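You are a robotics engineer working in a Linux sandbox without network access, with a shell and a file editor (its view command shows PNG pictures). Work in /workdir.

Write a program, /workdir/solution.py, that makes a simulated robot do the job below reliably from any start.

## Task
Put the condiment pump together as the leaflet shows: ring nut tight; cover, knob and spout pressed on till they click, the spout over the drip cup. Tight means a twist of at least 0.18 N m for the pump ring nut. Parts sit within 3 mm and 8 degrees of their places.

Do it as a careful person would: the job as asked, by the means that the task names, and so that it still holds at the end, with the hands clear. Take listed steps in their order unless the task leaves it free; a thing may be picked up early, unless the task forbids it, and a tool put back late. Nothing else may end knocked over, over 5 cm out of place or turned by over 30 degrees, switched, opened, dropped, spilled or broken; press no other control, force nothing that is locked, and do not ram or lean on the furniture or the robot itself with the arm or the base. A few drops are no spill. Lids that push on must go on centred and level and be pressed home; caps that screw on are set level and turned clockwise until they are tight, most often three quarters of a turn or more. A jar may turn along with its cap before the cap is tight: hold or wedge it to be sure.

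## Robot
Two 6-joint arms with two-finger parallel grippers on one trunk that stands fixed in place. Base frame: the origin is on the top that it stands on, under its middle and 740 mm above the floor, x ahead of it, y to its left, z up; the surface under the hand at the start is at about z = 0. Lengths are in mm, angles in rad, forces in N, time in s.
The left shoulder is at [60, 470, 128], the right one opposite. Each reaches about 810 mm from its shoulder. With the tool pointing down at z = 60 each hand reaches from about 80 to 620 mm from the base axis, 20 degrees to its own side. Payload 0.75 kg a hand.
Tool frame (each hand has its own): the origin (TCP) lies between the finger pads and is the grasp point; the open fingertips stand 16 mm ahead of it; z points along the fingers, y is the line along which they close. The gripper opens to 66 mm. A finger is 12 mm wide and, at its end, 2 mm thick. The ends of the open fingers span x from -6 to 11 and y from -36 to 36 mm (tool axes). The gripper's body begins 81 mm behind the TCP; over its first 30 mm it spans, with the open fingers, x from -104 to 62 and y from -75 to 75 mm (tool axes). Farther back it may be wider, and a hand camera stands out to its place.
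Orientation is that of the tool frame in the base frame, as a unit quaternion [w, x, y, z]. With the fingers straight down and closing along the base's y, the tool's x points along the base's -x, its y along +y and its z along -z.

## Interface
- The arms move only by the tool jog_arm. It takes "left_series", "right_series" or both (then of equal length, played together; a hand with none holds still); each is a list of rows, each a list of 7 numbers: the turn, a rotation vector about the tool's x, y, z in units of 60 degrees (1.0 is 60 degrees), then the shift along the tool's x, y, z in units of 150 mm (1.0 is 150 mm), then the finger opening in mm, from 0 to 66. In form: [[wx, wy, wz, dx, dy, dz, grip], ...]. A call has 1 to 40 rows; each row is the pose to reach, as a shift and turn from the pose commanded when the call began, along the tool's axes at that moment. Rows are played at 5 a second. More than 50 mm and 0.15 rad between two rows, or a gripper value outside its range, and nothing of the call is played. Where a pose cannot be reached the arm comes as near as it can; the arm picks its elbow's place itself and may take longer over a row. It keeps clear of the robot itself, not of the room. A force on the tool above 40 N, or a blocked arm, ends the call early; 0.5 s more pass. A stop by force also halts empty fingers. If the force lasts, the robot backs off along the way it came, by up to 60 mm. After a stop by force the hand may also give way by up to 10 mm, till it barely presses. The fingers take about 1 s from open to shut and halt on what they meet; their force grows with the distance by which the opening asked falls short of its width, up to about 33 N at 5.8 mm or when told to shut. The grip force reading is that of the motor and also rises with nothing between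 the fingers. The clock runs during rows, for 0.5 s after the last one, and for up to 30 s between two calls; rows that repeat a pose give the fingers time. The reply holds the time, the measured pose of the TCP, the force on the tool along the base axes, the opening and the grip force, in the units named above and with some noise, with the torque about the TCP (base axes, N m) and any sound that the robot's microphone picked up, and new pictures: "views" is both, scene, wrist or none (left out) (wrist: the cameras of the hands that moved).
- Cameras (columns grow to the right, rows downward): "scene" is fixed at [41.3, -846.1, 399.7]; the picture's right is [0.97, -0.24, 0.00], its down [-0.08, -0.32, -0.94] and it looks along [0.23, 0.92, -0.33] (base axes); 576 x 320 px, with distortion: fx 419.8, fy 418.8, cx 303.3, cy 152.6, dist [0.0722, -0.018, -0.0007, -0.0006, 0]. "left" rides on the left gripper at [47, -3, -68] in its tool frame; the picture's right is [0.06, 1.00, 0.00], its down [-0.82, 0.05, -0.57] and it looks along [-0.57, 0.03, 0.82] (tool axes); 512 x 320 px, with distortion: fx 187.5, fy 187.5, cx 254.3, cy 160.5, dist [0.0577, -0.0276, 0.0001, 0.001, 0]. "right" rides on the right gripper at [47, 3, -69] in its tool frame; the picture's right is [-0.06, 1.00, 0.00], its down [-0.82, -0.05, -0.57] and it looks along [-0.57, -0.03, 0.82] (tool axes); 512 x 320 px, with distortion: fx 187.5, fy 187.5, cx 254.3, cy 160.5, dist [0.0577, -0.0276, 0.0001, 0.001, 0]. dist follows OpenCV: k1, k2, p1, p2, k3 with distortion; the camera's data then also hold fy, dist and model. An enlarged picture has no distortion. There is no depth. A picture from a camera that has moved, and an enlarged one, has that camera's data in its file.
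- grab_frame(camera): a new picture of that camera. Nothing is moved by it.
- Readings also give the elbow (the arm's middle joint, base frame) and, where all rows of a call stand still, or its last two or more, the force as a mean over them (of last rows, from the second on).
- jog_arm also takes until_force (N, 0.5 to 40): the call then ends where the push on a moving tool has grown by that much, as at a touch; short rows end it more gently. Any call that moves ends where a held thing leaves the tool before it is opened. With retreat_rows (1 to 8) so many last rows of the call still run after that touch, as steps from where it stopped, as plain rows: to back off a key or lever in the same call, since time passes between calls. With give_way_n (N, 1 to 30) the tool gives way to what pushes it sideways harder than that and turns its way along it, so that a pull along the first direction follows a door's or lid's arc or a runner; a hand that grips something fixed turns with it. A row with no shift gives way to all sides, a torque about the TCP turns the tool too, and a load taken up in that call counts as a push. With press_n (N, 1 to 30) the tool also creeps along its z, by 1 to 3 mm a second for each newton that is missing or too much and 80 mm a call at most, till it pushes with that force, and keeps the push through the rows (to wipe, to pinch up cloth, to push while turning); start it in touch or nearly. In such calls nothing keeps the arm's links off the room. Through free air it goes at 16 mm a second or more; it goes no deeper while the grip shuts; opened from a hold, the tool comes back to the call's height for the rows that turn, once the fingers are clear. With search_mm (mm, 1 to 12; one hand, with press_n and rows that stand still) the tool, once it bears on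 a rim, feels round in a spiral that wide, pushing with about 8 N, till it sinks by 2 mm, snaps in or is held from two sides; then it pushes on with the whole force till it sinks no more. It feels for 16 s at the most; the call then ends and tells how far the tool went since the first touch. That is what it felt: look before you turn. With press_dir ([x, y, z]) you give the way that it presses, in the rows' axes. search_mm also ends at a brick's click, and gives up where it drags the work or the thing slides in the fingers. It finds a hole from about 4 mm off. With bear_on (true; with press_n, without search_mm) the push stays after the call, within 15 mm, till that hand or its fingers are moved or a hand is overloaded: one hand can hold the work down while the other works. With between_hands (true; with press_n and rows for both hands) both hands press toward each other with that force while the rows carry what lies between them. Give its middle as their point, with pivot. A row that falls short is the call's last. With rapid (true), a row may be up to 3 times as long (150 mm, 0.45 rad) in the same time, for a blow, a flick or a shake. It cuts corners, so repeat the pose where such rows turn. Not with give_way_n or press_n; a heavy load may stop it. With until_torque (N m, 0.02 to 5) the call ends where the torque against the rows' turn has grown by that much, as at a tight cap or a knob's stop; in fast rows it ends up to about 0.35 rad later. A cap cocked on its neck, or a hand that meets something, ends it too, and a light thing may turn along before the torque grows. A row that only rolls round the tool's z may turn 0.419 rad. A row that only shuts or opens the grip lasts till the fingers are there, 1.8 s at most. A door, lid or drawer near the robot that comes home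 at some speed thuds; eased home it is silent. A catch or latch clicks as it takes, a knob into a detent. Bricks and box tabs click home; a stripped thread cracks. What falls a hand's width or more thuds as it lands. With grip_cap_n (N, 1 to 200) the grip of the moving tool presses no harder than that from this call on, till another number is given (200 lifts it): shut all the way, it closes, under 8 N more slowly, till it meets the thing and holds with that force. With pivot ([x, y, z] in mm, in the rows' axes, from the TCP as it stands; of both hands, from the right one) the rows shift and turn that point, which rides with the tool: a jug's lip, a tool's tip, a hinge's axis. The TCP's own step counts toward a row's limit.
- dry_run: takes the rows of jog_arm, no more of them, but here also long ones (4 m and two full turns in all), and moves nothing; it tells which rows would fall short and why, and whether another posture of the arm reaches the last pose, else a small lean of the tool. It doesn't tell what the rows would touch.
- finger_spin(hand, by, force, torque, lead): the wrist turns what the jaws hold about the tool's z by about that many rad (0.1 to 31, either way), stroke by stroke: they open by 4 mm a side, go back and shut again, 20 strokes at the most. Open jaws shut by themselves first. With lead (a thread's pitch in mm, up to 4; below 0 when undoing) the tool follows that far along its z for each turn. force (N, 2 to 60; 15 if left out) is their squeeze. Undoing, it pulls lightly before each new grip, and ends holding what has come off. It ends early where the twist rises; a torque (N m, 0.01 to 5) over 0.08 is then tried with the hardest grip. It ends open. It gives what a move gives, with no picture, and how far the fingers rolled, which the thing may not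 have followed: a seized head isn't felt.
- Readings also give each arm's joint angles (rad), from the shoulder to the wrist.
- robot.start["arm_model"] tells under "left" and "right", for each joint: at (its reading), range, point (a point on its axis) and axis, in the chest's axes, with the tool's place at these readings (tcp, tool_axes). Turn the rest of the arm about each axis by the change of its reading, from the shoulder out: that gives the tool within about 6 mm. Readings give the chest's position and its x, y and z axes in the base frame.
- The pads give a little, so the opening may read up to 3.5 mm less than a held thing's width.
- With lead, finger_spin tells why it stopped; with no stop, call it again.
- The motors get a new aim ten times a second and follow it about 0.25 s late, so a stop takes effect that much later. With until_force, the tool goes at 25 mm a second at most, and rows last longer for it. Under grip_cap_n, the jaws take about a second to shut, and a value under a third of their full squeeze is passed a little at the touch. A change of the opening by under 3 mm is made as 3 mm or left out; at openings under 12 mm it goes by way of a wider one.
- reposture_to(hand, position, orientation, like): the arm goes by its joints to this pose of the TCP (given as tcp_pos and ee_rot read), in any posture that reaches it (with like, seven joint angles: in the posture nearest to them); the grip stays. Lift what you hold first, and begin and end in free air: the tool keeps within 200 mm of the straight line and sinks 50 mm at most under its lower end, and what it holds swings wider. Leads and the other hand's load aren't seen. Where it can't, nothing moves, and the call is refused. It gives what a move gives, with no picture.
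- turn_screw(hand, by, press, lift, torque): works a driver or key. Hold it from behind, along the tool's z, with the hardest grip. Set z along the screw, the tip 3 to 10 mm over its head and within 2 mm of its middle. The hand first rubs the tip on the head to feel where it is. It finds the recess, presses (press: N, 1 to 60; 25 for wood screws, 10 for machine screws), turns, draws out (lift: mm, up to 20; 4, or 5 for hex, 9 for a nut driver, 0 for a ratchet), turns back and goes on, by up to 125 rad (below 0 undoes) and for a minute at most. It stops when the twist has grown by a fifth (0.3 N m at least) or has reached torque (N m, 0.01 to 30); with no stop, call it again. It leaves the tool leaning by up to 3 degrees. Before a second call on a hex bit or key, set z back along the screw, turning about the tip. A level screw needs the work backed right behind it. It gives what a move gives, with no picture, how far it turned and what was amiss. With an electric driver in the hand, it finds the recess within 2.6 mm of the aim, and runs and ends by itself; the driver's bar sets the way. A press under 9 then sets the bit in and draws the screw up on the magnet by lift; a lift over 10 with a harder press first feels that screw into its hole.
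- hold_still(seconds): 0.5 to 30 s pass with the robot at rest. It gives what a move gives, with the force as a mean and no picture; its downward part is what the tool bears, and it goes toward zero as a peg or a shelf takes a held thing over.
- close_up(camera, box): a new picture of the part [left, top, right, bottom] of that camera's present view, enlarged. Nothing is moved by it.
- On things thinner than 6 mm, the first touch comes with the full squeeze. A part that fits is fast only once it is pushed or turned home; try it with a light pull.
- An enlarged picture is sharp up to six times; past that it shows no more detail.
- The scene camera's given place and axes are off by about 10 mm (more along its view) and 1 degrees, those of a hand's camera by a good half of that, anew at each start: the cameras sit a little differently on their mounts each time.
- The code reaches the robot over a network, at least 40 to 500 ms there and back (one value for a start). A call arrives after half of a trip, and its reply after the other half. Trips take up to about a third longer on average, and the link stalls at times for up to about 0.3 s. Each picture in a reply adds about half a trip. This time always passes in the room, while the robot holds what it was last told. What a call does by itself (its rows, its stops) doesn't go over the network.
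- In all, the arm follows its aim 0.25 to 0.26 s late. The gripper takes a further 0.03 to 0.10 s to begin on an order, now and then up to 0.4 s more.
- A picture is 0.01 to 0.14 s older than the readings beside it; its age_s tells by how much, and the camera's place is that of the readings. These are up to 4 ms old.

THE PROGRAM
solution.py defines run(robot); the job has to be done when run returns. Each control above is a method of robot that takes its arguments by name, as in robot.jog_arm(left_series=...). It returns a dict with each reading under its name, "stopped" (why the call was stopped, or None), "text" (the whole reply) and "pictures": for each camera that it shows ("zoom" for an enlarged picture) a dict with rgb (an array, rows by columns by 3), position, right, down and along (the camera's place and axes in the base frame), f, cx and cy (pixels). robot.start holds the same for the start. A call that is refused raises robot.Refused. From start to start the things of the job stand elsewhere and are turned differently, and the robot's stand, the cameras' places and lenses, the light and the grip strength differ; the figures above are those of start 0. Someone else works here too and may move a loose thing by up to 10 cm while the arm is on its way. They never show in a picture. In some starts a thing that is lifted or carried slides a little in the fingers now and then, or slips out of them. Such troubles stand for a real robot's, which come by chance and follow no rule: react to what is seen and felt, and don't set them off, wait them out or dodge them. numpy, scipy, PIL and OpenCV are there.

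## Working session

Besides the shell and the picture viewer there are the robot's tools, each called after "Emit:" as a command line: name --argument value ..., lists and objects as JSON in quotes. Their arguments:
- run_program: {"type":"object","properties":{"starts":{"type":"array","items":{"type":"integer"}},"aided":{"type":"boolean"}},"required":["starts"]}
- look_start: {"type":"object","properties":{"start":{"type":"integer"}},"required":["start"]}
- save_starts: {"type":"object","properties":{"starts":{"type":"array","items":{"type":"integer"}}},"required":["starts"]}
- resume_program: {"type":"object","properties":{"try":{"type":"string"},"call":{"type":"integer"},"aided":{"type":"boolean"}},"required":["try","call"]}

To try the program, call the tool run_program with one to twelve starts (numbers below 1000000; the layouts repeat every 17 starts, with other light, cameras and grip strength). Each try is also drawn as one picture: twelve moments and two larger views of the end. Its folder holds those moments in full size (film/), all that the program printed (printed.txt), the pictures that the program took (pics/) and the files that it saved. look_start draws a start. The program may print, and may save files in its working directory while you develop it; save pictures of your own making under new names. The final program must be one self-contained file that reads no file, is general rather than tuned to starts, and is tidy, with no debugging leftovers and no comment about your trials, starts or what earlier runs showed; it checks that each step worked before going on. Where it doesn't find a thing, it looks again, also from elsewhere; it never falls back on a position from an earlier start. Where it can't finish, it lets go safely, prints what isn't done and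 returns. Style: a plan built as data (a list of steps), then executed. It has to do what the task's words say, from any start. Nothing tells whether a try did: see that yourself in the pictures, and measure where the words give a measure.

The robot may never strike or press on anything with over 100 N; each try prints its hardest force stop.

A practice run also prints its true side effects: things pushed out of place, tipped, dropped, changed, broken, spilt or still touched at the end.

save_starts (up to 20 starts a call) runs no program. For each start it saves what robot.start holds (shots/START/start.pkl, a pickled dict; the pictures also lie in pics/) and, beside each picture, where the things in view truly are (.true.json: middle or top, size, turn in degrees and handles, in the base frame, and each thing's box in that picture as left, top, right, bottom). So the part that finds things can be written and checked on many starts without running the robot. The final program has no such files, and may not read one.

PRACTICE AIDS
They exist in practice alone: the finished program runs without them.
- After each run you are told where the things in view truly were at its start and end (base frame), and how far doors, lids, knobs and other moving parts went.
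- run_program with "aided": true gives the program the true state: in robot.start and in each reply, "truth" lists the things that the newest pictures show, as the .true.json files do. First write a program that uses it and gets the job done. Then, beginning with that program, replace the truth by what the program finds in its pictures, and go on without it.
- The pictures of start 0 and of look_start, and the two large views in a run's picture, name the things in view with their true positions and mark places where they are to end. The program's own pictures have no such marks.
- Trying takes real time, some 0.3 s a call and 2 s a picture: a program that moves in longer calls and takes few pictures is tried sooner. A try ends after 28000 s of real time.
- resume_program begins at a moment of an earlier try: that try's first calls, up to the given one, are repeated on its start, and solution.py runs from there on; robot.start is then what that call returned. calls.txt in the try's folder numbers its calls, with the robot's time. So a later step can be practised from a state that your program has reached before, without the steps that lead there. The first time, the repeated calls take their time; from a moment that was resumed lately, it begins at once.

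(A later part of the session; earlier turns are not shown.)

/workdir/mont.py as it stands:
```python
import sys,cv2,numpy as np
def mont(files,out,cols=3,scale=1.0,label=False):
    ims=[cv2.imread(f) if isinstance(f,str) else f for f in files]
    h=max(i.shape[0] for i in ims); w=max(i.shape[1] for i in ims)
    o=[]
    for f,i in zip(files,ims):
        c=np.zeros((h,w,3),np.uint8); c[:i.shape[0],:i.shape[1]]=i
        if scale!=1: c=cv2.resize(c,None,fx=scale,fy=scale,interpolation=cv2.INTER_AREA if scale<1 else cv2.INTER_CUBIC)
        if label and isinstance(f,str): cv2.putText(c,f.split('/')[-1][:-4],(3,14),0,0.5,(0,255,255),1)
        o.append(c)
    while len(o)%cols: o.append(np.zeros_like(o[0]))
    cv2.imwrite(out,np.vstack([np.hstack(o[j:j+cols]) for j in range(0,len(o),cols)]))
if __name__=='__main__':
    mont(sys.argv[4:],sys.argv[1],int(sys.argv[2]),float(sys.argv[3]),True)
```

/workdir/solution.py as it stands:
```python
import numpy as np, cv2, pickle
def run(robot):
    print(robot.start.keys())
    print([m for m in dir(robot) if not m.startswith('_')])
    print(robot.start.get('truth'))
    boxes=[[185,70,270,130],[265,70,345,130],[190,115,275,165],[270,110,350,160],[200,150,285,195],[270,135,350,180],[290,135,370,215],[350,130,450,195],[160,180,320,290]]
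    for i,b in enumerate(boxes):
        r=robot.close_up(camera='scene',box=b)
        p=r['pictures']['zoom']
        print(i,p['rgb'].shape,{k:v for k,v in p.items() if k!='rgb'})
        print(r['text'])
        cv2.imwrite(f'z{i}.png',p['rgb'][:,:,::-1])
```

```bash
cd /workdir; python3 -c "
import json,pickle,numpy as np
for i in range(17):
    t={}
    for c in ['scene','left','right']:
        for x in json.load(open(f'shots/{i}/pics/000_{c}.true.json'))['things']: t[x['name']]=x
    d=pickle.load(open(f'shots/{i}/start.pkl','rb'))
    s=t['pump spout']
    print(i,s['centre'],s['yaw'],s['tilt'],s['foot_top_z'],'|',[(n.split()[-1],x['tilt'],x['foot_top_z'][0]) for n,x in t.items() if n!='pump spout' and (x['tilt'] or x['foot_top_z'][0]!=4) and 'tray' not in n and 'jar' not in n and 'leaf' not in n], d['left_tcp_pos'],d['right_tcp_pos'],d['pictures']['scene']['position'].round(), d['pictures']['scene']['f'], d['pictures']['left']['f'],d['pictures']['right']['f'],d['arm_model']['left']['point'][1],d['chest position'])
print(set(k for x in t.values() for k in x))
"
```

```text
0 [344.0, -369.0, 30.0] -110.0 9 [-4.0, 65.0] | [] [351.3, 34.4, 222.5] [313.2, -277.8, 338.0] [  41. -846.  400.] 419.8 187.5 187.5 [60.0, 470.0, 0.0] [0.0, 0.0, 128.0]
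1 [399.0, -490.0, 15.0] -99.0 90 [-2.0, 32.0] | [('ball', 0, 0.0)] [396.4, 470.4, 243.0] [341.7, -466.6, 248.0] [-486.  650.  506.] 440.6 187.5 187.5 [60.0, 470.0, 0.0] [-0.0, -0.1, 128.0]
2 [344.0, -369.0, 30.0] -110.0 9 [-4.0, 65.0] | [('ball', 0, 0.0), ('knob', 0, 0.0)] [349.3, 48.6, 222.7] [309.3, -282.0, 316.9] [ -56. -185. 1040.] 421.5 187.5 187.5 [60.0, 470.0, 0.0] [-0.1, -0.0, 128.0]
3 [344.0, -369.0, 30.0] -110.0 9 [-4.0, 65.0] | [('knob', 0, 0.0)] [388.0, 623.9, 212.2] [307.8, -282.6, 312.3] [ -98. -103. 1094.] 343.1 187.5 187.5 [60.0, 470.0, 0.0] [-0.0, -0.2, 128.1]
4 [344.0, -369.0, 30.0] -110.0 9 [-4.0, 65.0] | [] [287.2, 17.3, 222.6] [276.7, -313.9, 349.8] [ -74. -178. 1088.] 419.5 187.5 187.5 [60.0, 470.0, 0.0] [-0.0, 0.0, 128.0]
5 [344.0, -369.0, 30.0] -110.0 9 [-4.0, 65.0] | [] [287.8, 21.5, 222.6] [288.1, -205.3, 306.1] [-32. 903. 319.] 434.2 187.5 187.5 [60.0, 470.0, 0.0] [0.1, 0.1, 128.0]
6 [344.0, -369.0, 30.0] -110.0 9 [-4.0, 65.0] | [('knob', 0, 0.0)] [287.9, 8.7, 223.1] [293.7, -196.0, 292.3] [ 18. 869. 462.] 381.4 187.5 187.5 [60.0, 470.0, 0.0] [0.1, 0.1, 128.0]
7 [303.0, -388.0, 14.0] -120.0 90 [-2.0, 30.0] | [] [337.6, 101.7, 249.2] [312.3, -163.4, 223.8] [-154. 1186.  634.] 440.6 187.5 187.5 [60.0, 470.0, 0.0] [0.0, 0.1, 127.9]
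8 [391.0, -432.0, 15.0] -150.0 84 [-1.0, 30.0] | [] [288.3, 12.6, 222.5] [403.6, -424.8, 281.4] [-358. 1067.  620.] 440.6 187.5 187.5 [60.0, 470.0, 0.0] [0.2, 0.1, 128.1]
9 [442.0, -473.0, 12.0] 156.0 80 [-7.0, 30.0] | [('ball', 0, 0.0)] [395.5, 469.5, 203.3] [274.0, -316.4, 323.9] [-511.  690.  396.] 440.6 187.5 187.5 [60.0, 470.0, 0.0] [0.0, -0.0, 128.0]
10 [384.0, -455.0, 9.0] 54.0 100 [-6.0, 23.0] | [('ball', 47, 7.0), ('nut', 0, 0.0)] [288.2, 10.4, 222.6] [323.3, -368.1, 307.9] [-145.   61. 1140.] 372.8 187.5 187.5 [60.0, 470.0, 0.0] [-0.1, 0.0, 128.0]
11 [344.0, -369.0, 30.0] -110.0 9 [-4.0, 65.0] | [] [350.6, 39.6, 222.8] [311.7, -279.2, 316.5] [   5. -862.  326.] 440.6 187.5 187.5 [60.0, 470.0, 0.0] [-0.0, 0.1, 127.9]
12 [346.0, -320.0, 32.0] -110.0 4 [0.0, 64.0] | [] [347.0, 58.5, 222.9] [321.7, -266.4, 270.3] [-378. -608.  513.] 440.6 187.5 187.5 [60.0, 470.0, 0.0] [0.1, 0.1, 128.0]
13 [344.0, -369.0, 30.0] -110.0 9 [-4.0, 65.0] | [] [288.2, 18.5, 222.8] [309.7, -281.7, 317.5] [   9. -818.  470.] 440.6 187.5 187.5 [60.0, 470.0, 0.0] [0.2, 0.2, 128.1]
14 [344.0, -369.0, 30.0] -110.0 9 [-4.0, 65.0] | [('ball', 0, 0.0)] [286.4, 33.3, 264.8] [310.2, -279.6, 255.4] [  -81. -1188.   624.] 440.6 187.5 187.5 [60.0, 470.0, 0.0] [0.0, -0.0, 128.1]
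15 [344.0, -369.0, 30.0] -110.0 9 [-4.0, 65.0] | [] [348.5, 52.5, 222.8] [364.5, -357.6, 225.2] [-233.   66. 1380.] 440.6 187.5 187.5 [60.0, 470.0, 0.0] [-0.0, -0.0, 128.1]
16 [344.0, -369.0, 30.0] -110.0 9 [-4.0, 65.0] | [] [350.6, 37.2, 222.5] [337.7, -244.7, 224.9] [  32.   -3. 1111.] 368.4 187.5 187.5 [60.0, 470.0, 0.0] [0.1, 0.1, 127.9]
{'box', 'tilt', 'name', 'centre', 'yaw', 'size', 'foot_top_z'}
```

```bash
cd /workdir; python3 mont.py v/a.png 2 1.5 runs/003_start10/pics/000_scene.png shots/10/pics/000_scene.png shots/10/pics/000_left.png shots/10/pics/000_right.png
```

```text
(no output)
```

View /workdir/v/a.png

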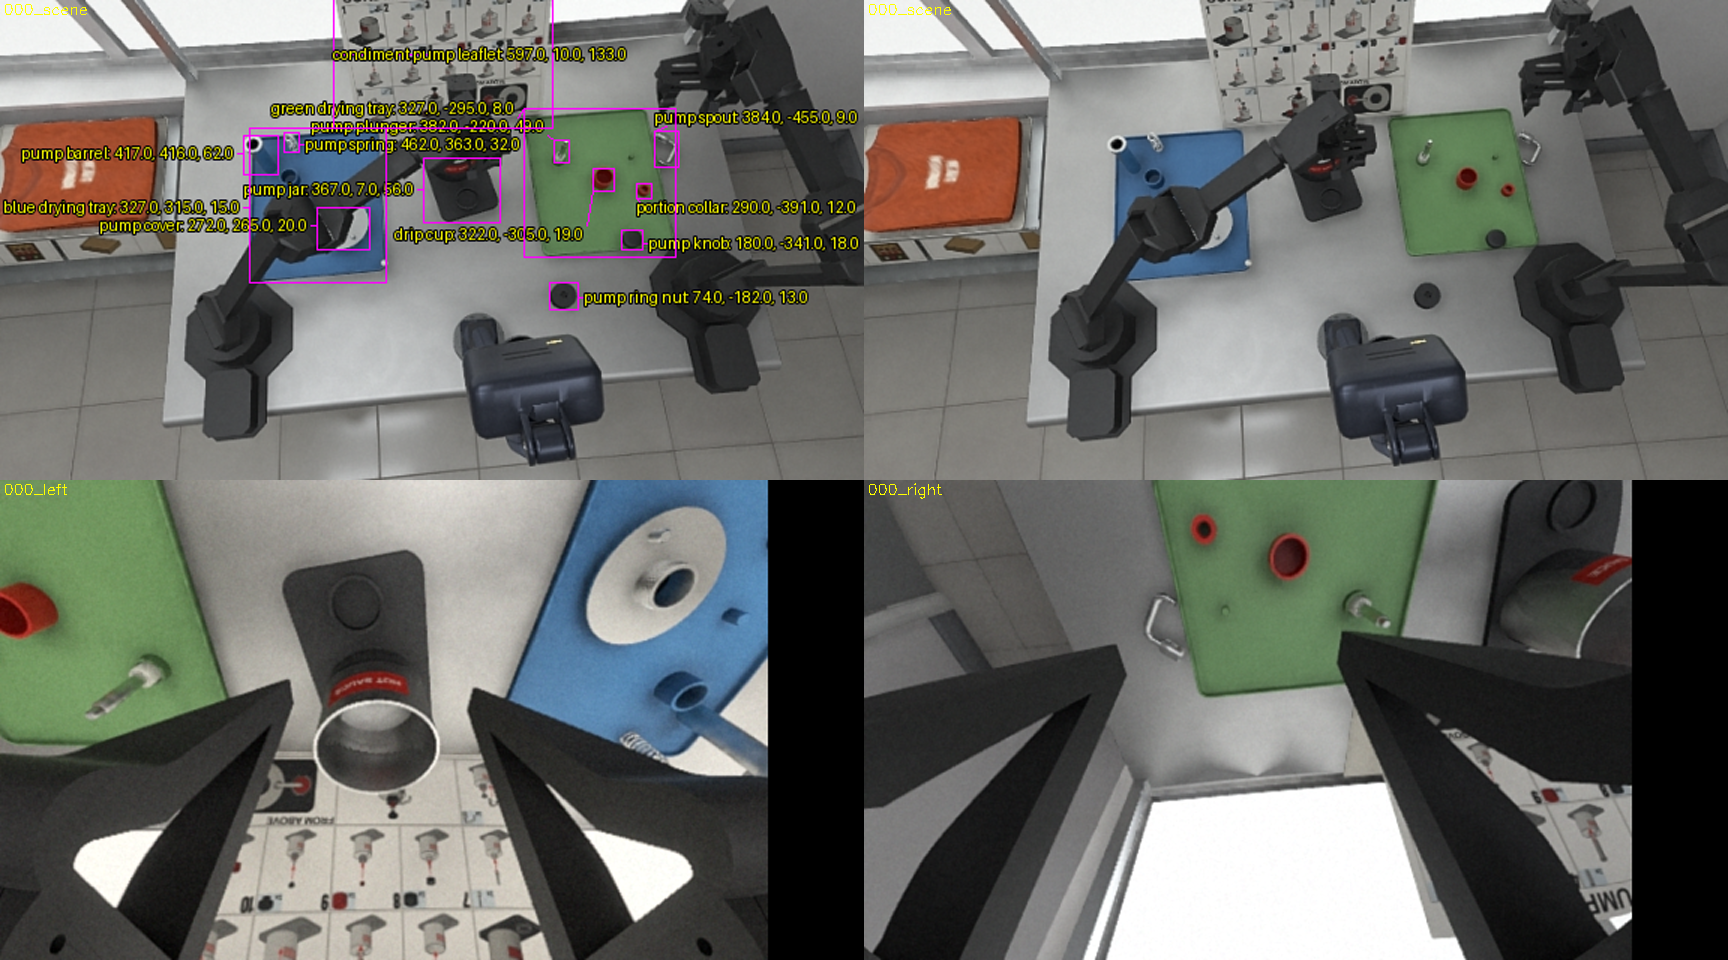

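```bash
cd /workdir; cat > base0.py <<'EOF'
import numpy as np, cv2, pickle, time
from scipy.spatial.transform import Rotation as Rot
def quat(q): return Rot.from_quat([q[1],q[2],q[3],q[0]]).as_matrix()
DOWN=np.diag([-1.,1,-1])
def rz(d): return Rot.from_euler('z',d,degrees=True).as_matrix()
def ry(d): return Rot.from_euler('y',d,degrees=True).as_matrix()
def rx(d): return Rot.from_euler('x',d,degrees=True).as_matrix()
class B:
    def __init__(s,robot):
        s.robot=robot; s.r=robot.start; s.grip={'left':66,'right':66}; s.log=[]
    def pose(s,h): return np.array(s.r[h+'_tcp_pos'],float),quat(s.r[h+'_ee_rot'])
    def rel(s,h,dp,w,step=30,hold=0,**k):
        n=int(max(1,np.ceil(np.linalg.norm(dp)/step),np.ceil(np.linalg.norm(w)/0.13)))
        rows=[[*(w*(i+1)/n/(np.pi/3)),*(dp*(i+1)/n/150),s.grip[h]] for i in range(n)]
        rows+=[rows[-1]]*hold
        s.r=s.robot.jog_arm(**{h+'_series':[[float(x) for x in r] for r in rows]},**k)
        return s.r
    def go(s,h,p,R,**k):
        p0,R0=s.pose(h)
        return s.rel(h,R0.T@(np.array(p)-p0),Rot.from_matrix(R0.T@R).as_rotvec(),**k)
    def snap(s,cam,box=None,tag=''):
        r=s.robot.grab_frame(camera=cam) if box is None else s.robot.close_up(camera=cam,box=box)
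        p=list(r['pictures'].values())[0]
        s.log.append(dict(tag=tag,cam=cam,pic=p,r={k:v for k,v in s.r.items() if k!='pictures'},truth=r.get('truth')))
        return p
    def save(s): pickle.dump(s.log,open('log.pkl','wb'))
EOF
cat base0.py > solution.py; cat >> solution.py <<'EOF'
def run(robot):
    b=B(robot); np.set_printoptions(precision=2,suppress=True)
    h='left'
    t=time.time()
    r=b.go(h,[330,300,220],DOWN); print(r['text']); print(time.time()-t)
    for i in range(3):
        r=b.go(h,[330,300,220],DOWN); print(r['time_s'],r[h+'_tcp_pos'],r[h+'_ee_rot'],r[h+'_contact_force'])
    for ax in range(3):
        for sg in [1]*8+[-1]*12:
            d=np.zeros(3); d[ax]=sg*1.0
            p0,R0=b.pose(h)
            r=b.rel(h,d,np.zeros(3),hold=1); p1,R1=b.pose(h)
            print(ax,sg,r['time_s'],R0.T@(p1-p0),np.degrees(Rot.from_matrix(R0.T@R1).as_rotvec()),r[h+'_contact_force'])
    print(time.time()-t)
    t=time.time(); b.snap('left'); print('grab',time.time()-t)
    t=time.time(); b.snap('left',[200,60,320,135]); print('zoom',time.time()-t)
    t=time.time(); b.snap('left',[100,0,400,200]); print('zoom',time.time()-t)
    t=time.time(); b.snap('left',[100,0,200,200]); print('zoom',time.time()-t)
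    t=time.time(); b.snap('scene'); print('grab',time.time()-t)
    for l in b.log: print({k:v for k,v in l['pic'].items() if k!='rgb'},l['pic']['rgb'].shape)
    r=robot.dry_run(left_series=[[0,0,0,0,0,1,66],[0,0,0,-4,0,0,66]]); print(r)
    t=time.time(); a=np.random.rand(500,500); 
    for i in range(20): a@a
    print('cpu',time.time()-t)
    import os; print(os.getcwd(),os.cpu_count())
    b.save()
EOF
```

```text
(no output)
```

Emit:
run_program --starts '[0,5,9,13]' --aided true

```text
start 0: the program ran to its end; ended at 75 s after 70 calls; force stops 0; side effects: none; picture: runs/004_start0/film.png
truly, at the start (base frame, mm): pump jar middle [285.0, 31.0, 56.0], turned -115.0 degrees; pump barrel middle [390.0, 241.0, 62.0], turned -124.0 degrees; pump spring middle [372.0, 428.0, 32.0], turned 150.0 degrees; pump plunger middle [382.0, -220.0, 49.0], turned 90.0 degrees; portion collar middle [315.0, -286.0, 12.0], turned 153.0 degrees; drip cup middle [414.0, -305.0, 19.0], turned 70.0 degrees; pump cover middle [249.0, 284.0, 20.0], turned -107.0 degrees; pump ring nut middle [204.0, -225.0, 17.0], turned 57.0 degrees; pump knob middle [237.0, -356.0, 18.0], turned -2.0 degrees; pump spout middle [344.0, -369.0, 30.0], turned -110.0 degrees; condiment pump leaflet middle [597.0, 10.0, 133.0], turned -90.0 degrees; green drying tray middle [327.0, -295.0, 8.0], turned -90.0 degrees; blue drying tray middle [327.0, 315.0, 15.0], turned -90.0 degrees
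truly, at the end (base frame, mm): pump jar middle [285.0, 31.0, 56.0], turned -115.0 degrees; pump barrel middle [390.0, 241.0, 62.0], turned -124.0 degrees; pump spring middle [372.0, 428.0, 32.0], turned 150.0 degrees; pump plunger middle [382.0, -220.0, 49.0], turned 90.0 degrees; portion collar middle [315.0, -286.0, 12.0], turned 153.0 degrees; drip cup middle [414.0, -305.0, 19.0], turned 70.0 degrees; pump cover middle [249.0, 284.0, 20.0], turned -107.0 degrees; pump ring nut middle [204.0, -225.0, 17.0], turned 57.0 degrees; pump knob middle [237.0, -356.0, 18.0], turned -2.0 degrees; pump spout middle [344.0, -369.0, 30.0], turned -110.0 degrees; blue drying tray middle [327.0, 315.0, 15.0], turned -90.0 degrees; green drying tray middle [327.0, -295.0, 8.0], turned -90.0 degrees; condiment pump leaflet middle [597.0, 10.0, 133.0], turned -90.0 degrees
399.7]), 'right': array([ 0.97, -0.24,  0.  ]), 'down': array([-0.08, -0.32, -0.94]), 'along': array([ 0.23,  0.92, -0.33]), 'f': 419.8, 'cx': 303.3, 'cy': 152.6, 'fy': 418.8, 'dist': array([ 0.07, -0.02, -0.  , -0.  ,  0.  ]), 'model': 'radial', 'age_s': 0.029} (320, 576, 3)
{'stopped': None, 'text': 'left hand would fall short: row 2 (row 2: the arm is stretched; short by 348.0 mm and 0.0 rad; no clear posture reaches the last pose from here)', 'left hand would fall short': 'row 2 (row 2: the arm is stretched; short by 348.0 mm and 0.0 rad; no clear posture reaches the last pose from here)', 'truth': [{'name': 'pump jar', 'centre': [285.0, 31.0, 56.0], 'size': [130.0, 200.0, 112.0], 'yaw': -115.0, 'tilt': 0, 'foot_top_z': [0.0, 112.0]}, {'name': 'pump barrel', 'centre': [390.0, 241.0, 62.0], 'size': [37.0, 37.0, 115.0], 'yaw': -124.0, 'tilt': 0, 'foot_top_z': [4.0, 119.0]}, {'name': 'pump spring', 'centre': [372.0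, 428.0, 32.0], 'size': [20.0, 19.0, 55.0], 'yaw': 150.0, 'tilt': 0, 'foot_top_z': [4.0, 59.0]}, {'name': 'pump plunger', 'centre': [382.0, -220.0, 49.0], 'size': [21.0, 21.0, 90.0], 'yaw': 90.0, 'tilt': 0, 'foot_top_z': [4.0, 94.0]}, {'name': 'portion collar', 'centre': [315.0, -286.0, 12.0], 'size': [25.0, 25.0, 16.0], 'yaw': 153.0, 'tilt': 0, 'foot_top_z': [4.0, 20.0]}, {'name': 'drip cup', 'centre': [414.0, -305.0, 19.0], 'size': [41.0, 41.0, 30.0], 'yaw': 70.0, 'tilt': 0, 'foot_top_z': [4.0, 34.0]}, {'name': 'pump cover', 'centre': [249.0, 284.0, 20.0], 'size': [116.0, 116.0, 32.0], 'yaw': -107.0, 'tilt': 0, 'foot_top_z': [4.0, 36.0]}, {'name': 'pump ring nut', 'centre': [204.0, -225.0, 17.0], 'size': [51.0, 51.0, 25.0], 'yaw': 57.0, 'tilt': 0, 'foot_top_z': [4.0, 29.0]}, {'name': 'pump knob', 'centre': [237.0, -356.0, 18.0], 'size': [40.0, 40.0, 27.0], 'yaw': -2.0, 'tilt': 0, 'foot_top_z': [4.0, 31.0]}, {'name': 'pump spout', 'centre': [344.0, -369.0, 30.0], 'size': [19.0, 72.0, 58.0], 'yaw': -110.0, 'tilt': 9, 'foot_top_z': [-4.0, 65.0]}, {'name': 'blue drying tray', 'centre': [327.0, 315.0, 15.0], 'size': [280.0, 330.0, 30.0], 'yaw': -90.0, 'tilt': 0, 'foot_top_z': [0.0, 30.0]}, {'name': 'green drying tray', 'centre': [327.0, -295.0, 8.0], 'size': [280.0, 330.0, 16.0], 'yaw': -90.0, 'tilt': 0, 'foot_top_z': [0.0, 16.0]}, {'name': 'condiment pump leaflet', 'centre': [597.0, 10.0, 133.0], 'size': [420.0, 193.0, 265.0], 'yaw': -90.0, 'tilt': 0, 'foot_top_z': [0.0, 265.0]}], 'pictures': {}}
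cpu 0.06810331344604492
/workdir/runs/004_start0 2

start 5: the program ran to its end; ended at 68 s after 70 calls; force stops 0; side effects: none; picture: runs/004_start5/film.png
truly, at the start (base frame, mm): pump jar middle [355.0, 7.0, 56.0], turned -120.0 degrees; pump barrel middle [446.0, 312.0, 62.0], turned -113.0 degrees; valve ball middle [234.0, 441.0, 11.0], turned -104.0 degrees; pump spring middle [293.0, 418.0, 32.0], turned -149.0 degrees; pump plunger middle [382.0, -220.0, 49.0], turned 90.0 degrees; portion collar middle [437.0, -346.0, 12.0], turned -148.0 degrees; drip cup middle [333.0, -295.0, 19.0], turned 140.0 degrees; pump cover middle [262.0, 263.0, 20.0], turned 20.0 degrees; pump ring nut middle [270.0, -202.0, 17.0], turned 75.0 degrees; pump knob middle [218.0, -278.0, 18.0], turned 76.0 degrees; pump spout middle [344.0, -369.0, 30.0], turned -110.0 degrees; green drying tray middle [327.0, -295.0, 8.0], turned -90.0 degrees; condiment pump leaflet middle [597.0, 10.0, 133.0], turned -90.0 degrees; blue drying tray middle [327.0, 315.0, 15.0], turned -90.0 degrees
truly, at the end (base frame, mm): pump jar middle [355.0, 7.0, 56.0], turned -120.0 degrees; pump barrel middle [446.0, 312.0, 62.0], turned -113.0 degrees; valve ball middle [234.0, 441.0, 11.0], turned -104.0 degrees; pump spring middle [293.0, 418.0, 32.0], turned -149.0 degrees; pump plunger middle [382.0, -220.0, 49.0], turned 90.0 degrees; portion collar middle [437.0, -346.0, 12.0], turned -148.0 degrees; drip cup middle [333.0, -295.0, 19.0], turned 140.0 degrees; pump cover middle [262.0, 263.0, 20.0], turned 20.0 degrees; pump ring nut middle [270.0, -202.0, 17.0], turned 75.0 degrees; pump knob middle [218.0, -278.0, 18.0], turned 76.0 degrees; pump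 spout middle [344.0, -369.0, 30.0], turned -110.0 degrees; blue drying tray middle [327.0, 315.0, 15.0], turned -90.0 degrees; green drying tray middle [327.0, -295.0, 8.0], turned -90.0 degrees; condiment pump leaflet middle [597.0, 10.0, 133.0], turned -90.0 degrees
 'cx': 303.3, 'cy': 152.6, 'fy': 433.2, 'dist': array([ 0.07, -0.02, -0.  , -0.  ,  0.  ]), 'model': 'radial', 'age_s': 0.08} (320, 576, 3)
{'stopped': None, 'text': 'left hand would fall short: row 2 (row 2: the arm is stretched; short by 347.0 mm and 0.0 rad; no clear posture reaches the last pose from here)', 'left hand would fall short': 'row 2 (row 2: the arm is stretched; short by 347.0 mm and 0.0 rad; no clear posture reaches the last pose from here)', 'truth': [{'name': 'pump jar', 'centre': [355.0, 7.0, 56.0], 'size': [130.0, 200.0, 112.0], 'yaw': -120.0, 'tilt': 0, 'foot_top_z': [0.0, 112.0]}, {'name': 'pump barrel', 'centre': [446.0, 312.0, 62.0], 'size': [37.0, 37.0, 115.0], 'yaw': -113.0, 'tilt': 0, 'foot_top_z': [4.0, 119.0]}, {'name': 'valve ball', 'centre': [234.0, 441.0, 11.0], 'size': [14.0, 14.0, 14.0], 'yaw': -104.0, 'tilt': 0, 'foot_top_z': [4.0, 18.0]}, {'name': 'pump spring', 'centre': [293.0, 418.0, 32.0], 'size': [20.0, 19.0, 55.0], 'yaw': -149.0, 'tilt': 0, 'foot_top_z': [4.0, 59.0]}, {'name': 'pump plunger', 'centre': [382.0, -220.0, 49.0], 'size': [21.0, 21.0, 90.0], 'yaw': 90.0, 'tilt': 0, 'foot_top_z': [4.0, 94.0]}, {'name': 'portion collar', 'centre': [437.0, -346.0, 12.0], 'size': [25.0, 25.0, 16.0], 'yaw': -148.0, 'tilt': 0, 'foot_top_z': [4.0, 20.0]}, {'name': 'drip cup', 'centre': [333.0, -295.0, 19.0], 'size': [41.0, 41.0, 30.0], 'yaw': 140.0, 'tilt': 0, 'foot_top_z': [4.0, 34.0]}, {'name': 'pump cover', 'centre': [262.0, 263.0, 20.0], 'size': [116.0, 116.0, 32.0], 'yaw':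 20.0, 'tilt': 0, 'foot_top_z': [4.0, 36.0]}, {'name': 'pump ring nut', 'centre': [270.0, -202.0, 17.0], 'size': [51.0, 51.0, 25.0], 'yaw': 75.0, 'tilt': 0, 'foot_top_z': [4.0, 29.0]}, {'name': 'pump knob', 'centre': [218.0, -278.0, 18.0], 'size': [40.0, 40.0, 27.0], 'yaw': 76.0, 'tilt': 0, 'foot_top_z': [4.0, 31.0]}, {'name': 'pump spout', 'centre': [344.0, -369.0, 30.0], 'size': [19.0, 72.0, 58.0], 'yaw': -110.0, 'tilt': 9, 'foot_top_z': [-4.0, 65.0]}, {'name': 'blue drying tray', 'centre': [327.0, 315.0, 15.0], 'size': [280.0, 330.0, 30.0], 'yaw': -90.0, 'tilt': 0, 'foot_top_z': [0.0, 30.0]}, {'name': 'green drying tray', 'centre': [327.0, -295.0, 8.0], 'size': [280.0, 330.0, 16.0], 'yaw': -90.0, 'tilt': 0, 'foot_top_z': [0.0, 16.0]}, {'name': 'condiment pump leaflet', 'centre': [597.0, 10.0, 133.0], 'size': [420.0, 193.0, 265.0], 'yaw': -90.0, 'tilt': 0, 'foot_top_z': [0.0, 265.0]}], 'pictures': {}}
cpu 0.07846236228942871
/workdir/runs/004_start5 2

start 9: the program ran to its end; ended at 68 s after 70 calls; force stops 0; side effects: none; picture: runs/004_start9/film.png
truly, at the start (base frame, mm): pump jar middle [307.0, -53.0, 56.0], turned -112.0 degrees; pump barrel middle [321.0, 337.0, 62.0], turned -25.0 degrees; valve ball middle [144.0, 177.0, 7.0], turned 59.0 degrees; pump spring middle [371.0, 188.0, 32.0], turned 22.0 degrees; pump plunger middle [382.0, -270.0, 49.0], turned 90.0 degrees; portion collar middle [434.0, -398.0, 12.0], turned -107.0 degrees; drip cup middle [462.0, -348.0, 19.0], turned -4.0 degrees; pump cover middle [249.0, 229.0, 20.0], turned 2.0 degrees; pump ring nut middle [212.0, -248.0, 17.0], turned -139.0 degrees; pump knob middle [180.0, -335.0, 18.0], turned 86.0 degrees; pump spout middle [442.0, -473.0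, 12.0], turned 156.0 degrees; blue drying tray middle [327.0, 265.0, 15.0], turned -90.0 degrees; green drying tray middle [327.0, -345.0, 8.0], turned -90.0 degrees
truly, at the end (base frame, mm): pump jar middle [307.0, -53.0, 56.0], turned -112.0 degrees; pump barrel middle [321.0, 337.0, 62.0], turned -25.0 degrees; valve ball middle [144.0, 177.0, 7.0], turned 59.0 degrees; pump spring middle [371.0, 188.0, 32.0], turned 22.0 degrees; pump plunger middle [382.0, -270.0, 49.0], turned 90.0 degrees; portion collar middle [434.0, -398.0, 12.0], turned -107.0 degrees; drip cup middle [462.0, -348.0, 19.0], turned -4.0 degrees; pump cover middle [249.0, 229.0, 20.0], turned 2.0 degrees; pump ring nut middle [212.0, -248.0, 17.0], turned -139.0 degrees; pump knob middle [180.0, -335.0, 18.0], turned 86.0 degrees; pump spout middle [442.0, -473.0, 12.0], turned 156.0 degrees; blue drying tray middle [327.0, 265.0, 15.0], turned -90.0 degrees; green drying tray middle [327.0, -345.0, 8.0], turned -90.0 degrees; condiment pump leaflet middle [597.0, -40.0, 133.0], turned -90.0 degrees
6, 'cx': 303.3, 'cy': 152.6, 'fy': 439.5, 'dist': array([ 0.07, -0.02, -0.  , -0.  ,  0.  ]), 'model': 'radial', 'age_s': 0.051} (320, 576, 3)
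{'stopped': None, 'text': 'left hand would fall short: row 2 (row 2: the arm is stretched; short by 348.0 mm and 0.0 rad; no clear posture reaches the last pose from here)', 'left hand would fall short': 'row 2 (row 2: the arm is stretched; short by 348.0 mm and 0.0 rad; no clear posture reaches the last pose from here)', 'truth': [{'name': 'pump jar', 'centre': [307.0, -53.0, 56.0], 'size': [130.0, 200.0, 112.0], 'yaw': -112.0, 'tilt': 0, 'foot_top_z': [0.0, 112.0]}, {'name': 'pump barrel', 'centre': [321.0, 337.0, 62.0], 'size': [37.0, 37.0, 115.0], 'yaw': -25.0, 'tilt': 0, 'foot_top_z': [4.0, 119.0]}, {'name': 'valve ball', 'centre': [144.0, 177.0, 7.0], 'size': [14.0, 14.0, 14.0], 'yaw': 59.0, 'tilt': 0, 'foot_top_z': [0.0, 14.0]}, {'name': 'pump spring', 'centre': [371.0, 188.0, 32.0], 'size': [20.0, 19.0, 55.0], 'yaw': 22.0, 'tilt': 0, 'foot_top_z': [4.0, 59.0]}, {'name': 'pump plunger', 'centre': [382.0, -270.0, 49.0], 'size': [21.0, 21.0, 90.0], 'yaw': 90.0, 'tilt': 0, 'foot_top_z': [4.0, 94.0]}, {'name': 'portion collar', 'centre': [434.0, -398.0, 12.0], 'size': [25.0, 25.0, 16.0], 'yaw': -107.0, 'tilt': 0, 'foot_top_z': [4.0, 20.0]}, {'name': 'drip cup', 'centre': [462.0, -348.0, 19.0], 'size': [41.0, 41.0, 30.0], 'yaw': -4.0, 'tilt': 0, 'foot_top_z': [4.0, 34.0]}, {'name': 'pump cover', 'centre': [249.0, 229.0, 20.0], 'size': [116.0, 116.0, 32.0], 'yaw': 2.0, 'tilt': 0, 'foot_top_z': [4.0, 36.0]}, {'name': 'pump ring nut', 'centre': [212.0, -248.0, 17.0], 'size': [51.0, 51.0, 25.0], 'yaw': -139.0, 'tilt': 0, 'foot_top_z': [4.0, 29.0]}, {'name': 'pump knob', 'centre': [180.0, -335.0, 18.0], 'size': [40.0, 40.0, 27.0], 'yaw': 86.0, 'tilt': 0, 'foot_top_z': [4.0, 31.0]}, {'name': 'pump spout', 'centre': [442.0, -473.0, 12.0], 'size': [19.0, 72.0, 58.0], 'yaw': 156.0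, 'tilt': 80, 'foot_top_z': [-7.0, 30.0]}, {'name': 'blue drying tray', 'centre': [327.0, 265.0, 15.0], 'size': [280.0, 330.0, 30.0], 'yaw': -90.0, 'tilt': 0, 'foot_top_z': [0.0, 30.0]}, {'name': 'green drying tray', 'centre': [327.0, -345.0, 8.0], 'size': [280.0, 330.0, 16.0], 'yaw': -90.0, 'tilt': 0, 'foot_top_z': [0.0, 16.0]}, {'name': 'condiment pump leaflet', 'centre': [597.0, -40.0, 133.0], 'size': [420.0, 193.0, 265.0], 'yaw': -90.0, 'tilt': 0, 'foot_top_z': [0.0, 265.0]}], 'pictures': {}}
cpu 0.07079887390136719
/workdir/runs/004_start9 2

start 13: the program ran to its end; ended at 66 s after 70 calls; force stops 0; side effects: none; picture: runs/004_start13/film.png
truly, at the start (base frame, mm): pump jar middle [292.0, 28.0, 56.0], turned -77.0 degrees; pump barrel middle [424.0, 415.0, 62.0], turned 112.0 degrees; valve ball middle [246.0, 444.0, 11.0], turned 69.0 degrees; pump spring middle [405.0, 320.0, 32.0], turned -96.0 degrees; pump plunger middle [382.0, -220.0, 49.0], turned 90.0 degrees; portion collar middle [278.0, -379.0, 12.0], turned 19.0 degrees; drip cup middle [374.0, -314.0, 19.0], turned 177.0 degrees; pump cover middle [232.0, 269.0, 20.0], turned 178.0 degrees; pump ring nut middle [236.0, -205.0, 17.0], turned 3.0 degrees; pump knob middle [224.0, -278.0, 18.0], turned -2.0 degrees; pump spout middle [344.0, -369.0, 30.0], turned -110.0 degrees; green drying tray middle [327.0, -295.0, 8.0], turned -90.0 degrees; condiment pump leaflet middle [597.0, 10.0, 133.0], turned -90.0 degrees; blue drying tray middle [327.0, 315.0, 15.0], turned -90.0 degrees
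truly, at the end (base frame, mm): pump jar middle [292.0, 28.0, 56.0], turned -77.0 degrees; pump barrel middle [424.0, 415.0, 62.0], turned 112.0 degrees; valve ball middle [246.0, 444.0, 11.0], turned 69.0 degrees; pump spring middle [405.0, 320.0, 32.0], turned -96.0 degrees; pump plunger middle [382.0, -220.0, 49.0], turned 90.0 degrees; portion collar middle [278.0, -379.0, 12.0], turned 19.0 degrees; drip cup middle [374.0, -314.0, 19.0], turned 177.0 degrees; pump cover middle [232.0, 269.0, 20.0], turned 178.0 degrees; pump ring nut middle [236.0, -205.0, 17.0], turned 3.0 degrees; pump knob middle [224.0, -278.0, 18.0], turned -2.0 degrees; pump spout middle [344.0, -369.0, 30.0], turned -110.0 degrees; blue drying tray middle [327.0, 315.0, 15.0], turned -90.0 degrees; green drying tray middle [327.0, -295.0, 8.0], turned -90.0 degrees; condiment pump leaflet middle [597.0, 10.0, 133.0], turned -90.0 degrees
0.6, 'cx': 303.3, 'cy': 152.6, 'fy': 439.5, 'dist': array([ 0.07, -0.02, -0.  , -0.  ,  0.  ]), 'model': 'radial', 'age_s': 0.104} (320, 576, 3)
{'stopped': None, 'text': 'left hand would fall short: row 2 (row 2: the arm is stretched; short by 345.0 mm and 0.0 rad; no clear posture reaches the last pose from here)', 'left hand would fall short': 'row 2 (row 2: the arm is stretched; short by 345.0 mm and 0.0 rad; no clear posture reaches the last pose from here)', 'truth': [{'name': 'pump jar', 'centre': [292.0, 28.0, 56.0], 'size': [130.0, 200.0, 112.0], 'yaw': -77.0, 'tilt': 0, 'foot_top_z': [0.0, 112.0]}, {'name': 'pump barrel', 'centre': [424.0, 415.0, 62.0], 'size': [37.0, 37.0, 115.0], 'yaw': 112.0, 'tilt': 0, 'foot_top_z': [4.0, 119.0]}, {'name': 'valve ball', 'centre': [246.0, 444.0, 11.0], 'size': [14.0, 14.0, 14.0], 'yaw': 69.0, 'tilt': 0, 'foot_top_z':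 [4.0, 18.0]}, {'name': 'pump spring', 'centre': [405.0, 320.0, 32.0], 'size': [20.0, 19.0, 55.0], 'yaw': -96.0, 'tilt': 0, 'foot_top_z': [4.0, 59.0]}, {'name': 'pump plunger', 'centre': [382.0, -220.0, 49.0], 'size': [21.0, 21.0, 90.0], 'yaw': 90.0, 'tilt': 0, 'foot_top_z': [4.0, 94.0]}, {'name': 'portion collar', 'centre': [278.0, -379.0, 12.0], 'size': [25.0, 25.0, 16.0], 'yaw': 19.0, 'tilt': 0, 'foot_top_z': [4.0, 20.0]}, {'name': 'drip cup', 'centre': [374.0, -314.0, 19.0], 'size': [41.0, 41.0, 30.0], 'yaw': 177.0, 'tilt': 0, 'foot_top_z': [4.0, 34.0]}, {'name': 'pump cover', 'centre': [232.0, 269.0, 20.0], 'size': [116.0, 116.0, 32.0], 'yaw': 178.0, 'tilt': 0, 'foot_top_z': [4.0, 36.0]}, {'name': 'pump ring nut', 'centre': [236.0, -205.0, 17.0], 'size': [51.0, 51.0, 25.0], 'yaw': 3.0, 'tilt': 0, 'foot_top_z': [4.0, 29.0]}, {'name': 'pump knob', 'centre': [224.0, -278.0, 18.0], 'size': [40.0, 40.0, 27.0], 'yaw': -2.0, 'tilt': 0, 'foot_top_z': [4.0, 31.0]}, {'name': 'pump spout', 'centre': [344.0, -369.0, 30.0], 'size': [19.0, 72.0, 58.0], 'yaw': -110.0, 'tilt': 9, 'foot_top_z': [-4.0, 65.0]}, {'name': 'blue drying tray', 'centre': [327.0, 315.0, 15.0], 'size': [280.0, 330.0, 30.0], 'yaw': -90.0, 'tilt': 0, 'foot_top_z': [0.0, 30.0]}, {'name': 'green drying tray', 'centre': [327.0, -295.0, 8.0], 'size': [280.0, 330.0, 16.0], 'yaw': -90.0, 'tilt': 0, 'foot_top_z': [0.0, 16.0]}, {'name': 'condiment pump leaflet', 'centre': [597.0, 10.0, 133.0], 'size': [420.0, 193.0, 265.0], 'yaw': -90.0, 'tilt': 0, 'foot_top_z': [0.0, 265.0]}], 'pictures': {}}
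cpu 0.07051777839660645
/workdir/runs/004_start13 2
```

```bash
cd /workdir; ls runs; cat runs/*4_start0/printed.txt; ls -la --time-style=full-iso runs/*/printed.txt
```

```text
002_start1
003_start10
004_start0
004_start13
004_start5
004_start9
time_s: 2.5
left_tcp_pos: [330.1, 300.6, 216.8]
left_ee_rot: [-0.004, -0.001, 1.0, -0.002]
left_contact_force: [6.4, -4.0, 2.5]
left_wrist_torque: [0.18, 0.13, 0.02]
left_finger_gap: 66.0
left_gripper_force: 0.1
left_joint angles: [0.555, -0.129, 0.0, 1.754, 0.009, 1.522, 0.557]
left_elbow: [78.0, 459.1, 432.9]
right_tcp_pos: [313.0, -277.9, 338.2]
right_ee_rot: [-0.005, -0.001, 1.0, -0.005]
right_contact_force: [-1.6, -1.7, -3.2]
right_wrist_torque: [0.21, -0.12, 0.03]
right_finger_gap: 66.0
right_gripper_force: 0.1
right_joint angles: [0.651, -0.065, 0.0, 1.271, -0.002, 1.95, 0.648]
right_elbow: [92.0, -446.1, 430.9]
left joints allow a turn about the tool's z of: [3.491, -2.443]
chest position: [0.0, 0.0, 128.0]
chest axes: [[1.0, 0.0, 0.0], [0.0, 1.0, 0.0], [0.0, 0.0, 1.0]]
1.0514657497406006
3.4 [328.9, 301.4, 216.8] [-0.005, 0.0, 1.0, -0.001] [1.3, -0.6, -4.1]
4.3 [329.5, 299.9, 221.1] [0.001, 0.0, 1.0, 0.001] [-0.2, -0.1, -4.1]
5.3 [329.5, 299.7, 221.3] [0.002, 0.001, 1.0, 0.002] [2.0, -1.2, -1.0]
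0 1 6.4 [-0.  -0.1 -0.1] [0. 0. 0.] [1.2, 0.3, -3.2]
0 1 7.5 [ 0.2 -0.1 -0.3] [ 0.11 -0.11 -0.  ] [3.4, -1.8, -1.2]
0 1 8.6 [ 0.4 -0.4 -0.4] [0. 0. 0.] [5.4, -4.2, 1.1]
0 1 9.8 [ 0.6  0.4 -0.9] [ 0.11 -0.11 -0.  ] [6.9, -2.7, 2.9]
0 1 10.9 [ 0.8  -0.6   0.19] [0. 0. 0.] [6.8, -2.8, 1.7]
0 1 12.0 [ 0.59 -0.2  -0.8 ] [-0.   -0.11  0.  ] [6.4, -3.5, 1.8]
0 1 13.2 [0.6  0.3  0.09] [ 0.    0.11 -0.  ] [7.1, -4.3, 2.1]
0 1 14.3 [ 1.2   0.6  -0.21] [0. 0. 0.] [7.0, -3.5, 2.8]
0 -1 15.4 [ 0.4 -0.4  0.1] [0. 0. 0.] [3.7, -2.3, 0.6]
0 -1 16.5 [-0.   0.1 -0.1] [0. 0. 0.] [2.3, -2.5, 0.6]
0 -1 17.7 [0. 0. 0.] [-0.   -0.11  0.  ] [-2.1, 1.3, -4.0]
0 -1 18.8 [-0.1  0.  -0.2] [0. 0. 0.] [-2.4, 1.0, -2.5]
0 -1 19.9 [-0.1 -0.1 -0.1] [ 0.11 -0.   -0.  ] [-3.6, 1.5, -3.9]
0 -1 21.0 [-0.7   0.8  -0.19] [-0.   -0.   -0.11] [-4.5, 2.7, -3.8]
0 -1 22.2 [-1.71  0.1  -1.18] [ 0.12 -0.23  0.11] [-3.6, 2.1, -1.7]
0 -1 23.3 [-1.09  0.4   0.41] [0. 0. 0.] [-5.4, 2.6, -3.0]
0 -1 24.4 [-1.61  0.1  -0.58] [ 0.11 -0.11 -0.12] [-4.5, 2.6, -4.0]
0 -1 25.6 [-0.5   0.4   0.11] [-0.11 -0.    0.  ] [-5.5, 4.0, -3.7]
0 -1 26.7 [-0.2 -0.1  0.1] [0. 0. 0.] [-5.9, 2.8, -3.7]
0 -1 27.8 [-2.49  0.2   0.44] [0. 0. 0.] [-5.6, 2.7, -3.1]
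1 1 28.9 [-0.1 -0.1 -0.2] [ 0.11  0.   -0.  ] [-3.9, 2.3, -3.4]
1 1 30.1 [-0.3  0.9 -0.2] [0. 0. 0.] [-0.3, 0.2, -2.4]
1 1 31.2 [-0.6   0.6  -0.09] [0. 0. 0.] [0.7, -1.2, 0.1]
1 1 32.4 [-0.2  0.5  0. ] [0. 0. 0.] [3.0, -2.1, 1.5]
1 1 33.5 [-0.2  0.4  0.1] [0. 0. 0.] [2.4, -1.6, 1.4]
1 1 34.6 [0.01 0.5  0.6 ] [-0.11  0.11  0.  ] [5.8, -3.9, 2.7]
1 1 35.7 [0.31 1.4  0.89] [-0.11  0.23  0.  ] [6.2, -3.6, 3.2]
1 1 36.9 [-0.2  0.4  0.1] [0. 0. 0.] [4.7, -3.7, 1.9]
1 -1 38.0 [ 0.1  0.1 -0. ] [0. 0. 0.] [3.2, -1.6, 0.0]
1 -1 39.1 [-0.  -0.1 -0.1] [0. 0. 0.] [-0.5, 0.8, -1.3]
1 -1 40.3 [-0.2 -0.1 -0.3] [ 0.11 -0.11 -0.  ] [-3.0, 2.7, -3.9]
1 -1 41.4 [ 0.6 -1.1  0.1] [0.   0.   0.11] [-3.2, 2.2, -3.3]
1 -1 42.5 [-0.1 -0.1 -0.2] [0. 0. 0.] [-3.1, 1.8, -2.7]
1 -1 43.6 [ 0.1 -0.4 -0.1] [-0.   -0.11  0.  ] [-3.3, 3.5, -2.3]
1 -1 44.8 [ 0.29 -1.1  -0.8 ] [0. 0. 0.] [-4.6, 3.0, -3.4]
1 -1 45.9 [-0.01 -1.2  -0.6 ] [-0.   -0.11  0.  ] [-4.9, 2.8, -3.3]
1 -1 47.0 [ 0.5 -1.1 -0.1] [ 0.23 -0.   -0.  ] [-5.5, 3.6, -3.3]
1 -1 48.2 [ 0.4 -1.1  0. ] [0. 0. 0.] [-5.8, 3.9, -3.8]
1 -1 49.3 [-0.1 -0.1 -0.2] [0. 0. 0.] [-5.2, 3.1, -2.9]
1 -1 50.5 [-0.8  -1.1   0.32] [0. 0. 0.] [-4.7, 3.4, -3.9]
2 1 51.6 [-0.1 -0.2  0. ] [0. 0. 0.] [-4.7, 2.1, -1.3]
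2 1 52.7 [-0.1  -1.6   0.11] [-0.   -0.11  0.  ] [-1.3, 0.1, 1.7]
2 1 53.9 [-0.5  -0.4   0.11] [-0.   -0.11  0.  ] [1.7, -0.4, 2.8]
2 1 55.0 [-0.2  -0.2   0.21] [ 0.11 -0.11 -0.  ] [0.3, 0.7, 3.6]
2 1 56.1 [-0.18 -0.19  0.81] [0. 0. 0.] [-0.3, 0.3, 2.7]
2 1 57.2 [0.45 0.22 2.09] [-0.11  0.11  0.  ] [1.6, -0.8, 3.3]
2 1 58.4 [-0.19  0.1   0.5 ] [ 0.11 -0.   -0.  ] [0.8, 0.4, 3.1]
2 1 59.5 [ 0.01 -0.19  0.7 ] [0. 0. 0.] [1.2, -0.1, 2.7]
2 -1 60.8 [0.  0.  0.2] [0. 0. 0.] [-0.1, 0.1, 2.3]
2 -1 61.9 [0.3  0.2  0.09] [-0.11  0.    0.  ] [-0.9, 0.1, -0.4]
2 -1 63.0 [0.4  0.3  0.09] [ 0.    0.11 -0.  ] [-1.4, 0.8, -1.5]
2 -1 64.2 [ 0.5   0.3  -0.01] [-0.11  0.23  0.  ] [-3.3, 2.6, -3.3]
2 -1 65.4 [-0.22 -0.11 -1.2 ] [0. 0. 0.] [-4.1, 2.7, -3.9]
2 -1 66.5 [-0.31 -0.2  -0.49] [ 0.11 -0.11 -0.  ] [-4.8, 2.6, -4.3]
2 -1 67.6 [ 0.37 -0.01 -1.61] [-0.11  0.11  0.  ] [-3.4, 1.8, -5.0]
2 -1 68.8 [-0.21  0.2  -0.8 ] [0. 0. 0.] [-5.2, 2.8, -4.0]
2 -1 69.9 [ 0.3   0.2  -0.21] [ 0.    0.11 -0.  ] [-3.3, 1.6, -4.3]
2 -1 71.0 [-0.12 -0.21 -1.6 ] [0. 0. 0.] [-3.6, 2.3, -3.5]
2 -1 72.2 [ 0.09 -0.1  -0.6 ] [-0.   -0.11  0.  ] [-4.5, 2.5, -4.1]
2 -1 73.3 [-0.42 -0.01 -1.09] [0. 0. 0.] [-4.0, 2.3, -4.3]
27.672767877578735
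grab 0.7336971759796143
zoom 0.4597156047821045
zoom 0.4645237922668457
zoom 0.39255690574645996
grab 0.5372898578643799
{'position': array([286.1, 294.7, 295.8]), 'right': array([-0.06,  1.  , -0.01]), 'down': array([0.81, 0.05, 0.59]), 'along': array([ 0.58,  0.03, -0.81]), 'f': 187.5, 'cx': 254.3, 'cy': 160.5, 'fy': 187.5, 'dist': array([ 0.06, -0.03,  0.  ,  0.  ,  0.  ]), 'model': 'radial', 'age_s': 0.028} (320, 512, 3)
{'position': array([286.1, 294.7, 295.9]), 'right': array([-0.06,  1.  , -0.01]), 'down': array([0.81, 0.05, 0.59]), 'along': array([ 0.58,  0.03, -0.81]), 'f': 805.9, 'cx': 232.1, 'cy': 427.3, 'age_s': 0.036} (320, 512, 3)
{'position': array([286.2, 294.7, 295.9]), 'right': array([-0.06,  1.  , -0.01]), 'down': array([0.81, 0.05, 0.59]), 'along': array([ 0.58,  0.03, -0.81]), 'f': 306.4, 'cx': 263.1, 'cy': 255.6, 'age_s': 0.033} (320, 512, 3)
{'position': array([286.2, 294.7, 296. ]), 'right': array([-0.06,  1.  , -0.01]), 'down': array([0.81, 0.05, 0.59]), 'along': array([ 0.58,  0.03, -0.81]), 'f': 306.6, 'cx': 422.4, 'cy': 255.7, 'age_s': 0.051} (320, 512, 3)
{'position': array([  41.3, -846.1,  399.7]), 'right': array([ 0.97, -0.24,  0.  ]), 'down': array([-0.08, -0.32, -0.94]), 'along': array([ 0.23,  0.92, -0.33]), 'f': 419.8, 'cx': 303.3, 'cy': 152.6, 'fy': 418.8, 'dist': array([ 0.07, -0.02, -0.  , -0.  ,  0.  ]), 'model': 'radial', 'age_s': 0.029} (320, 576, 3)
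{'stopped': None, 'text': 'left hand would fall short: row 2 (row 2: the arm is stretched; short by 348.0 mm and 0.0 rad; no clear posture reaches the last pose from here)', 'left hand would fall short': 'row 2 (row 2: the arm is stretched; short by 348.0 mm and 0.0 rad; no clear posture reaches the last pose from here)', 'truth': [{'name': 'pump jar', 'centre': [285.0, 31.0, 56.0], 'size': [130.0, 200.0, 112.0], 'yaw': -115.0, 'tilt': 0, 'foot_top_z': [0.0, 112.0]}, {'name': 'pump barrel', 'centre': [390.0, 241.0, 62.0], 'size': [37.0, 37.0, 115.0], 'yaw': -124.0, 'tilt': 0, 'foot_top_z': [4.0, 119.0]}, {'name': 'pump spring', 'centre': [372.0, 428.0, 32.0], 'size': [20.0, 19.0, 55.0], 'yaw': 150.0, 'tilt': 0, 'foot_top_z': [4.0, 59.0]}, {'name': 'pump plunger', 'centre': [382.0, -220.0, 49.0], 'size': [21.0, 21.0, 90.0], 'yaw': 90.0, 'tilt': 0, 'foot_top_z': [4.0, 94.0]}, {'name': 'portion collar', 'centre': [315.0, -286.0, 12.0], 'size': [25.0, 25.0, 16.0], 'yaw': 153.0, 'tilt': 0, 'foot_top_z': [4.0, 20.0]}, {'name': 'drip cup', 'centre': [414.0, -305.0, 19.0], 'size': [41.0, 41.0, 30.0], 'yaw': 70.0, 'tilt': 0, 'foot_top_z': [4.0, 34.0]}, {'name': 'pump cover', 'centre': [249.0, 284.0, 20.0], 'size': [116.0, 116.0, 32.0], 'yaw': -107.0, 'tilt': 0, 'foot_top_z': [4.0, 36.0]}, {'name': 'pump ring nut', 'centre': [204.0, -225.0, 17.0], 'size': [51.0, 51.0, 25.0], 'yaw': 57.0, 'tilt': 0, 'foot_top_z': [4.0, 29.0]}, {'name': 'pump knob', 'centre': [237.0, -356.0, 18.0], 'size': [40.0, 40.0, 27.0], 'yaw': -2.0, 'tilt': 0, 'foot_top_z': [4.0, 31.0]}, {'name': 'pump spout', 'centre': [344.0, -369.0, 30.0], 'size': [19.0, 72.0, 58.0], 'yaw': -110.0, 'tilt': 9, 'foot_top_z': [-4.0, 65.0]}, {'name': 'blue drying tray', 'centre': [327.0, 315.0, 15.0], 'size': [280.0, 330.0, 30.0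], 'yaw': -90.0, 'tilt': 0, 'foot_top_z': [0.0, 30.0]}, {'name': 'green drying tray', 'centre': [327.0, -295.0, 8.0], 'size': [280.0, 330.0, 16.0], 'yaw': -90.0, 'tilt': 0, 'foot_top_z': [0.0, 16.0]}, {'name': 'condiment pump leaflet', 'centre': [597.0, 10.0, 133.0], 'size': [420.0, 193.0, 265.0], 'yaw': -90.0, 'tilt': 0, 'foot_top_z': [0.0, 265.0]}], 'pictures': {}}
cpu 0.06810331344604492
/workdir/runs/004_start0 2
-rw-r--r-- 1 agent agent 4911 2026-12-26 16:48:12.940803909 +0000 runs/002_start1/printed.txt
-rw-r--r-- 1 agent agent 8325 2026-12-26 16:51:34.496812410 +0000 runs/004_start0/printed.txt
-rw-r--r-- 1 agent agent 8357 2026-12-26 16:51:30.148812227 +0000 runs/004_start13/printed.txt
-rw-r--r-- 1 agent agent 8407 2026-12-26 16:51:31.460812282 +0000 runs/004_start5/printed.txt
-rw-r--r-- 1 agent agent 8478 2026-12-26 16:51:31.364812278 +0000 runs/004_start9/printed.txt
```

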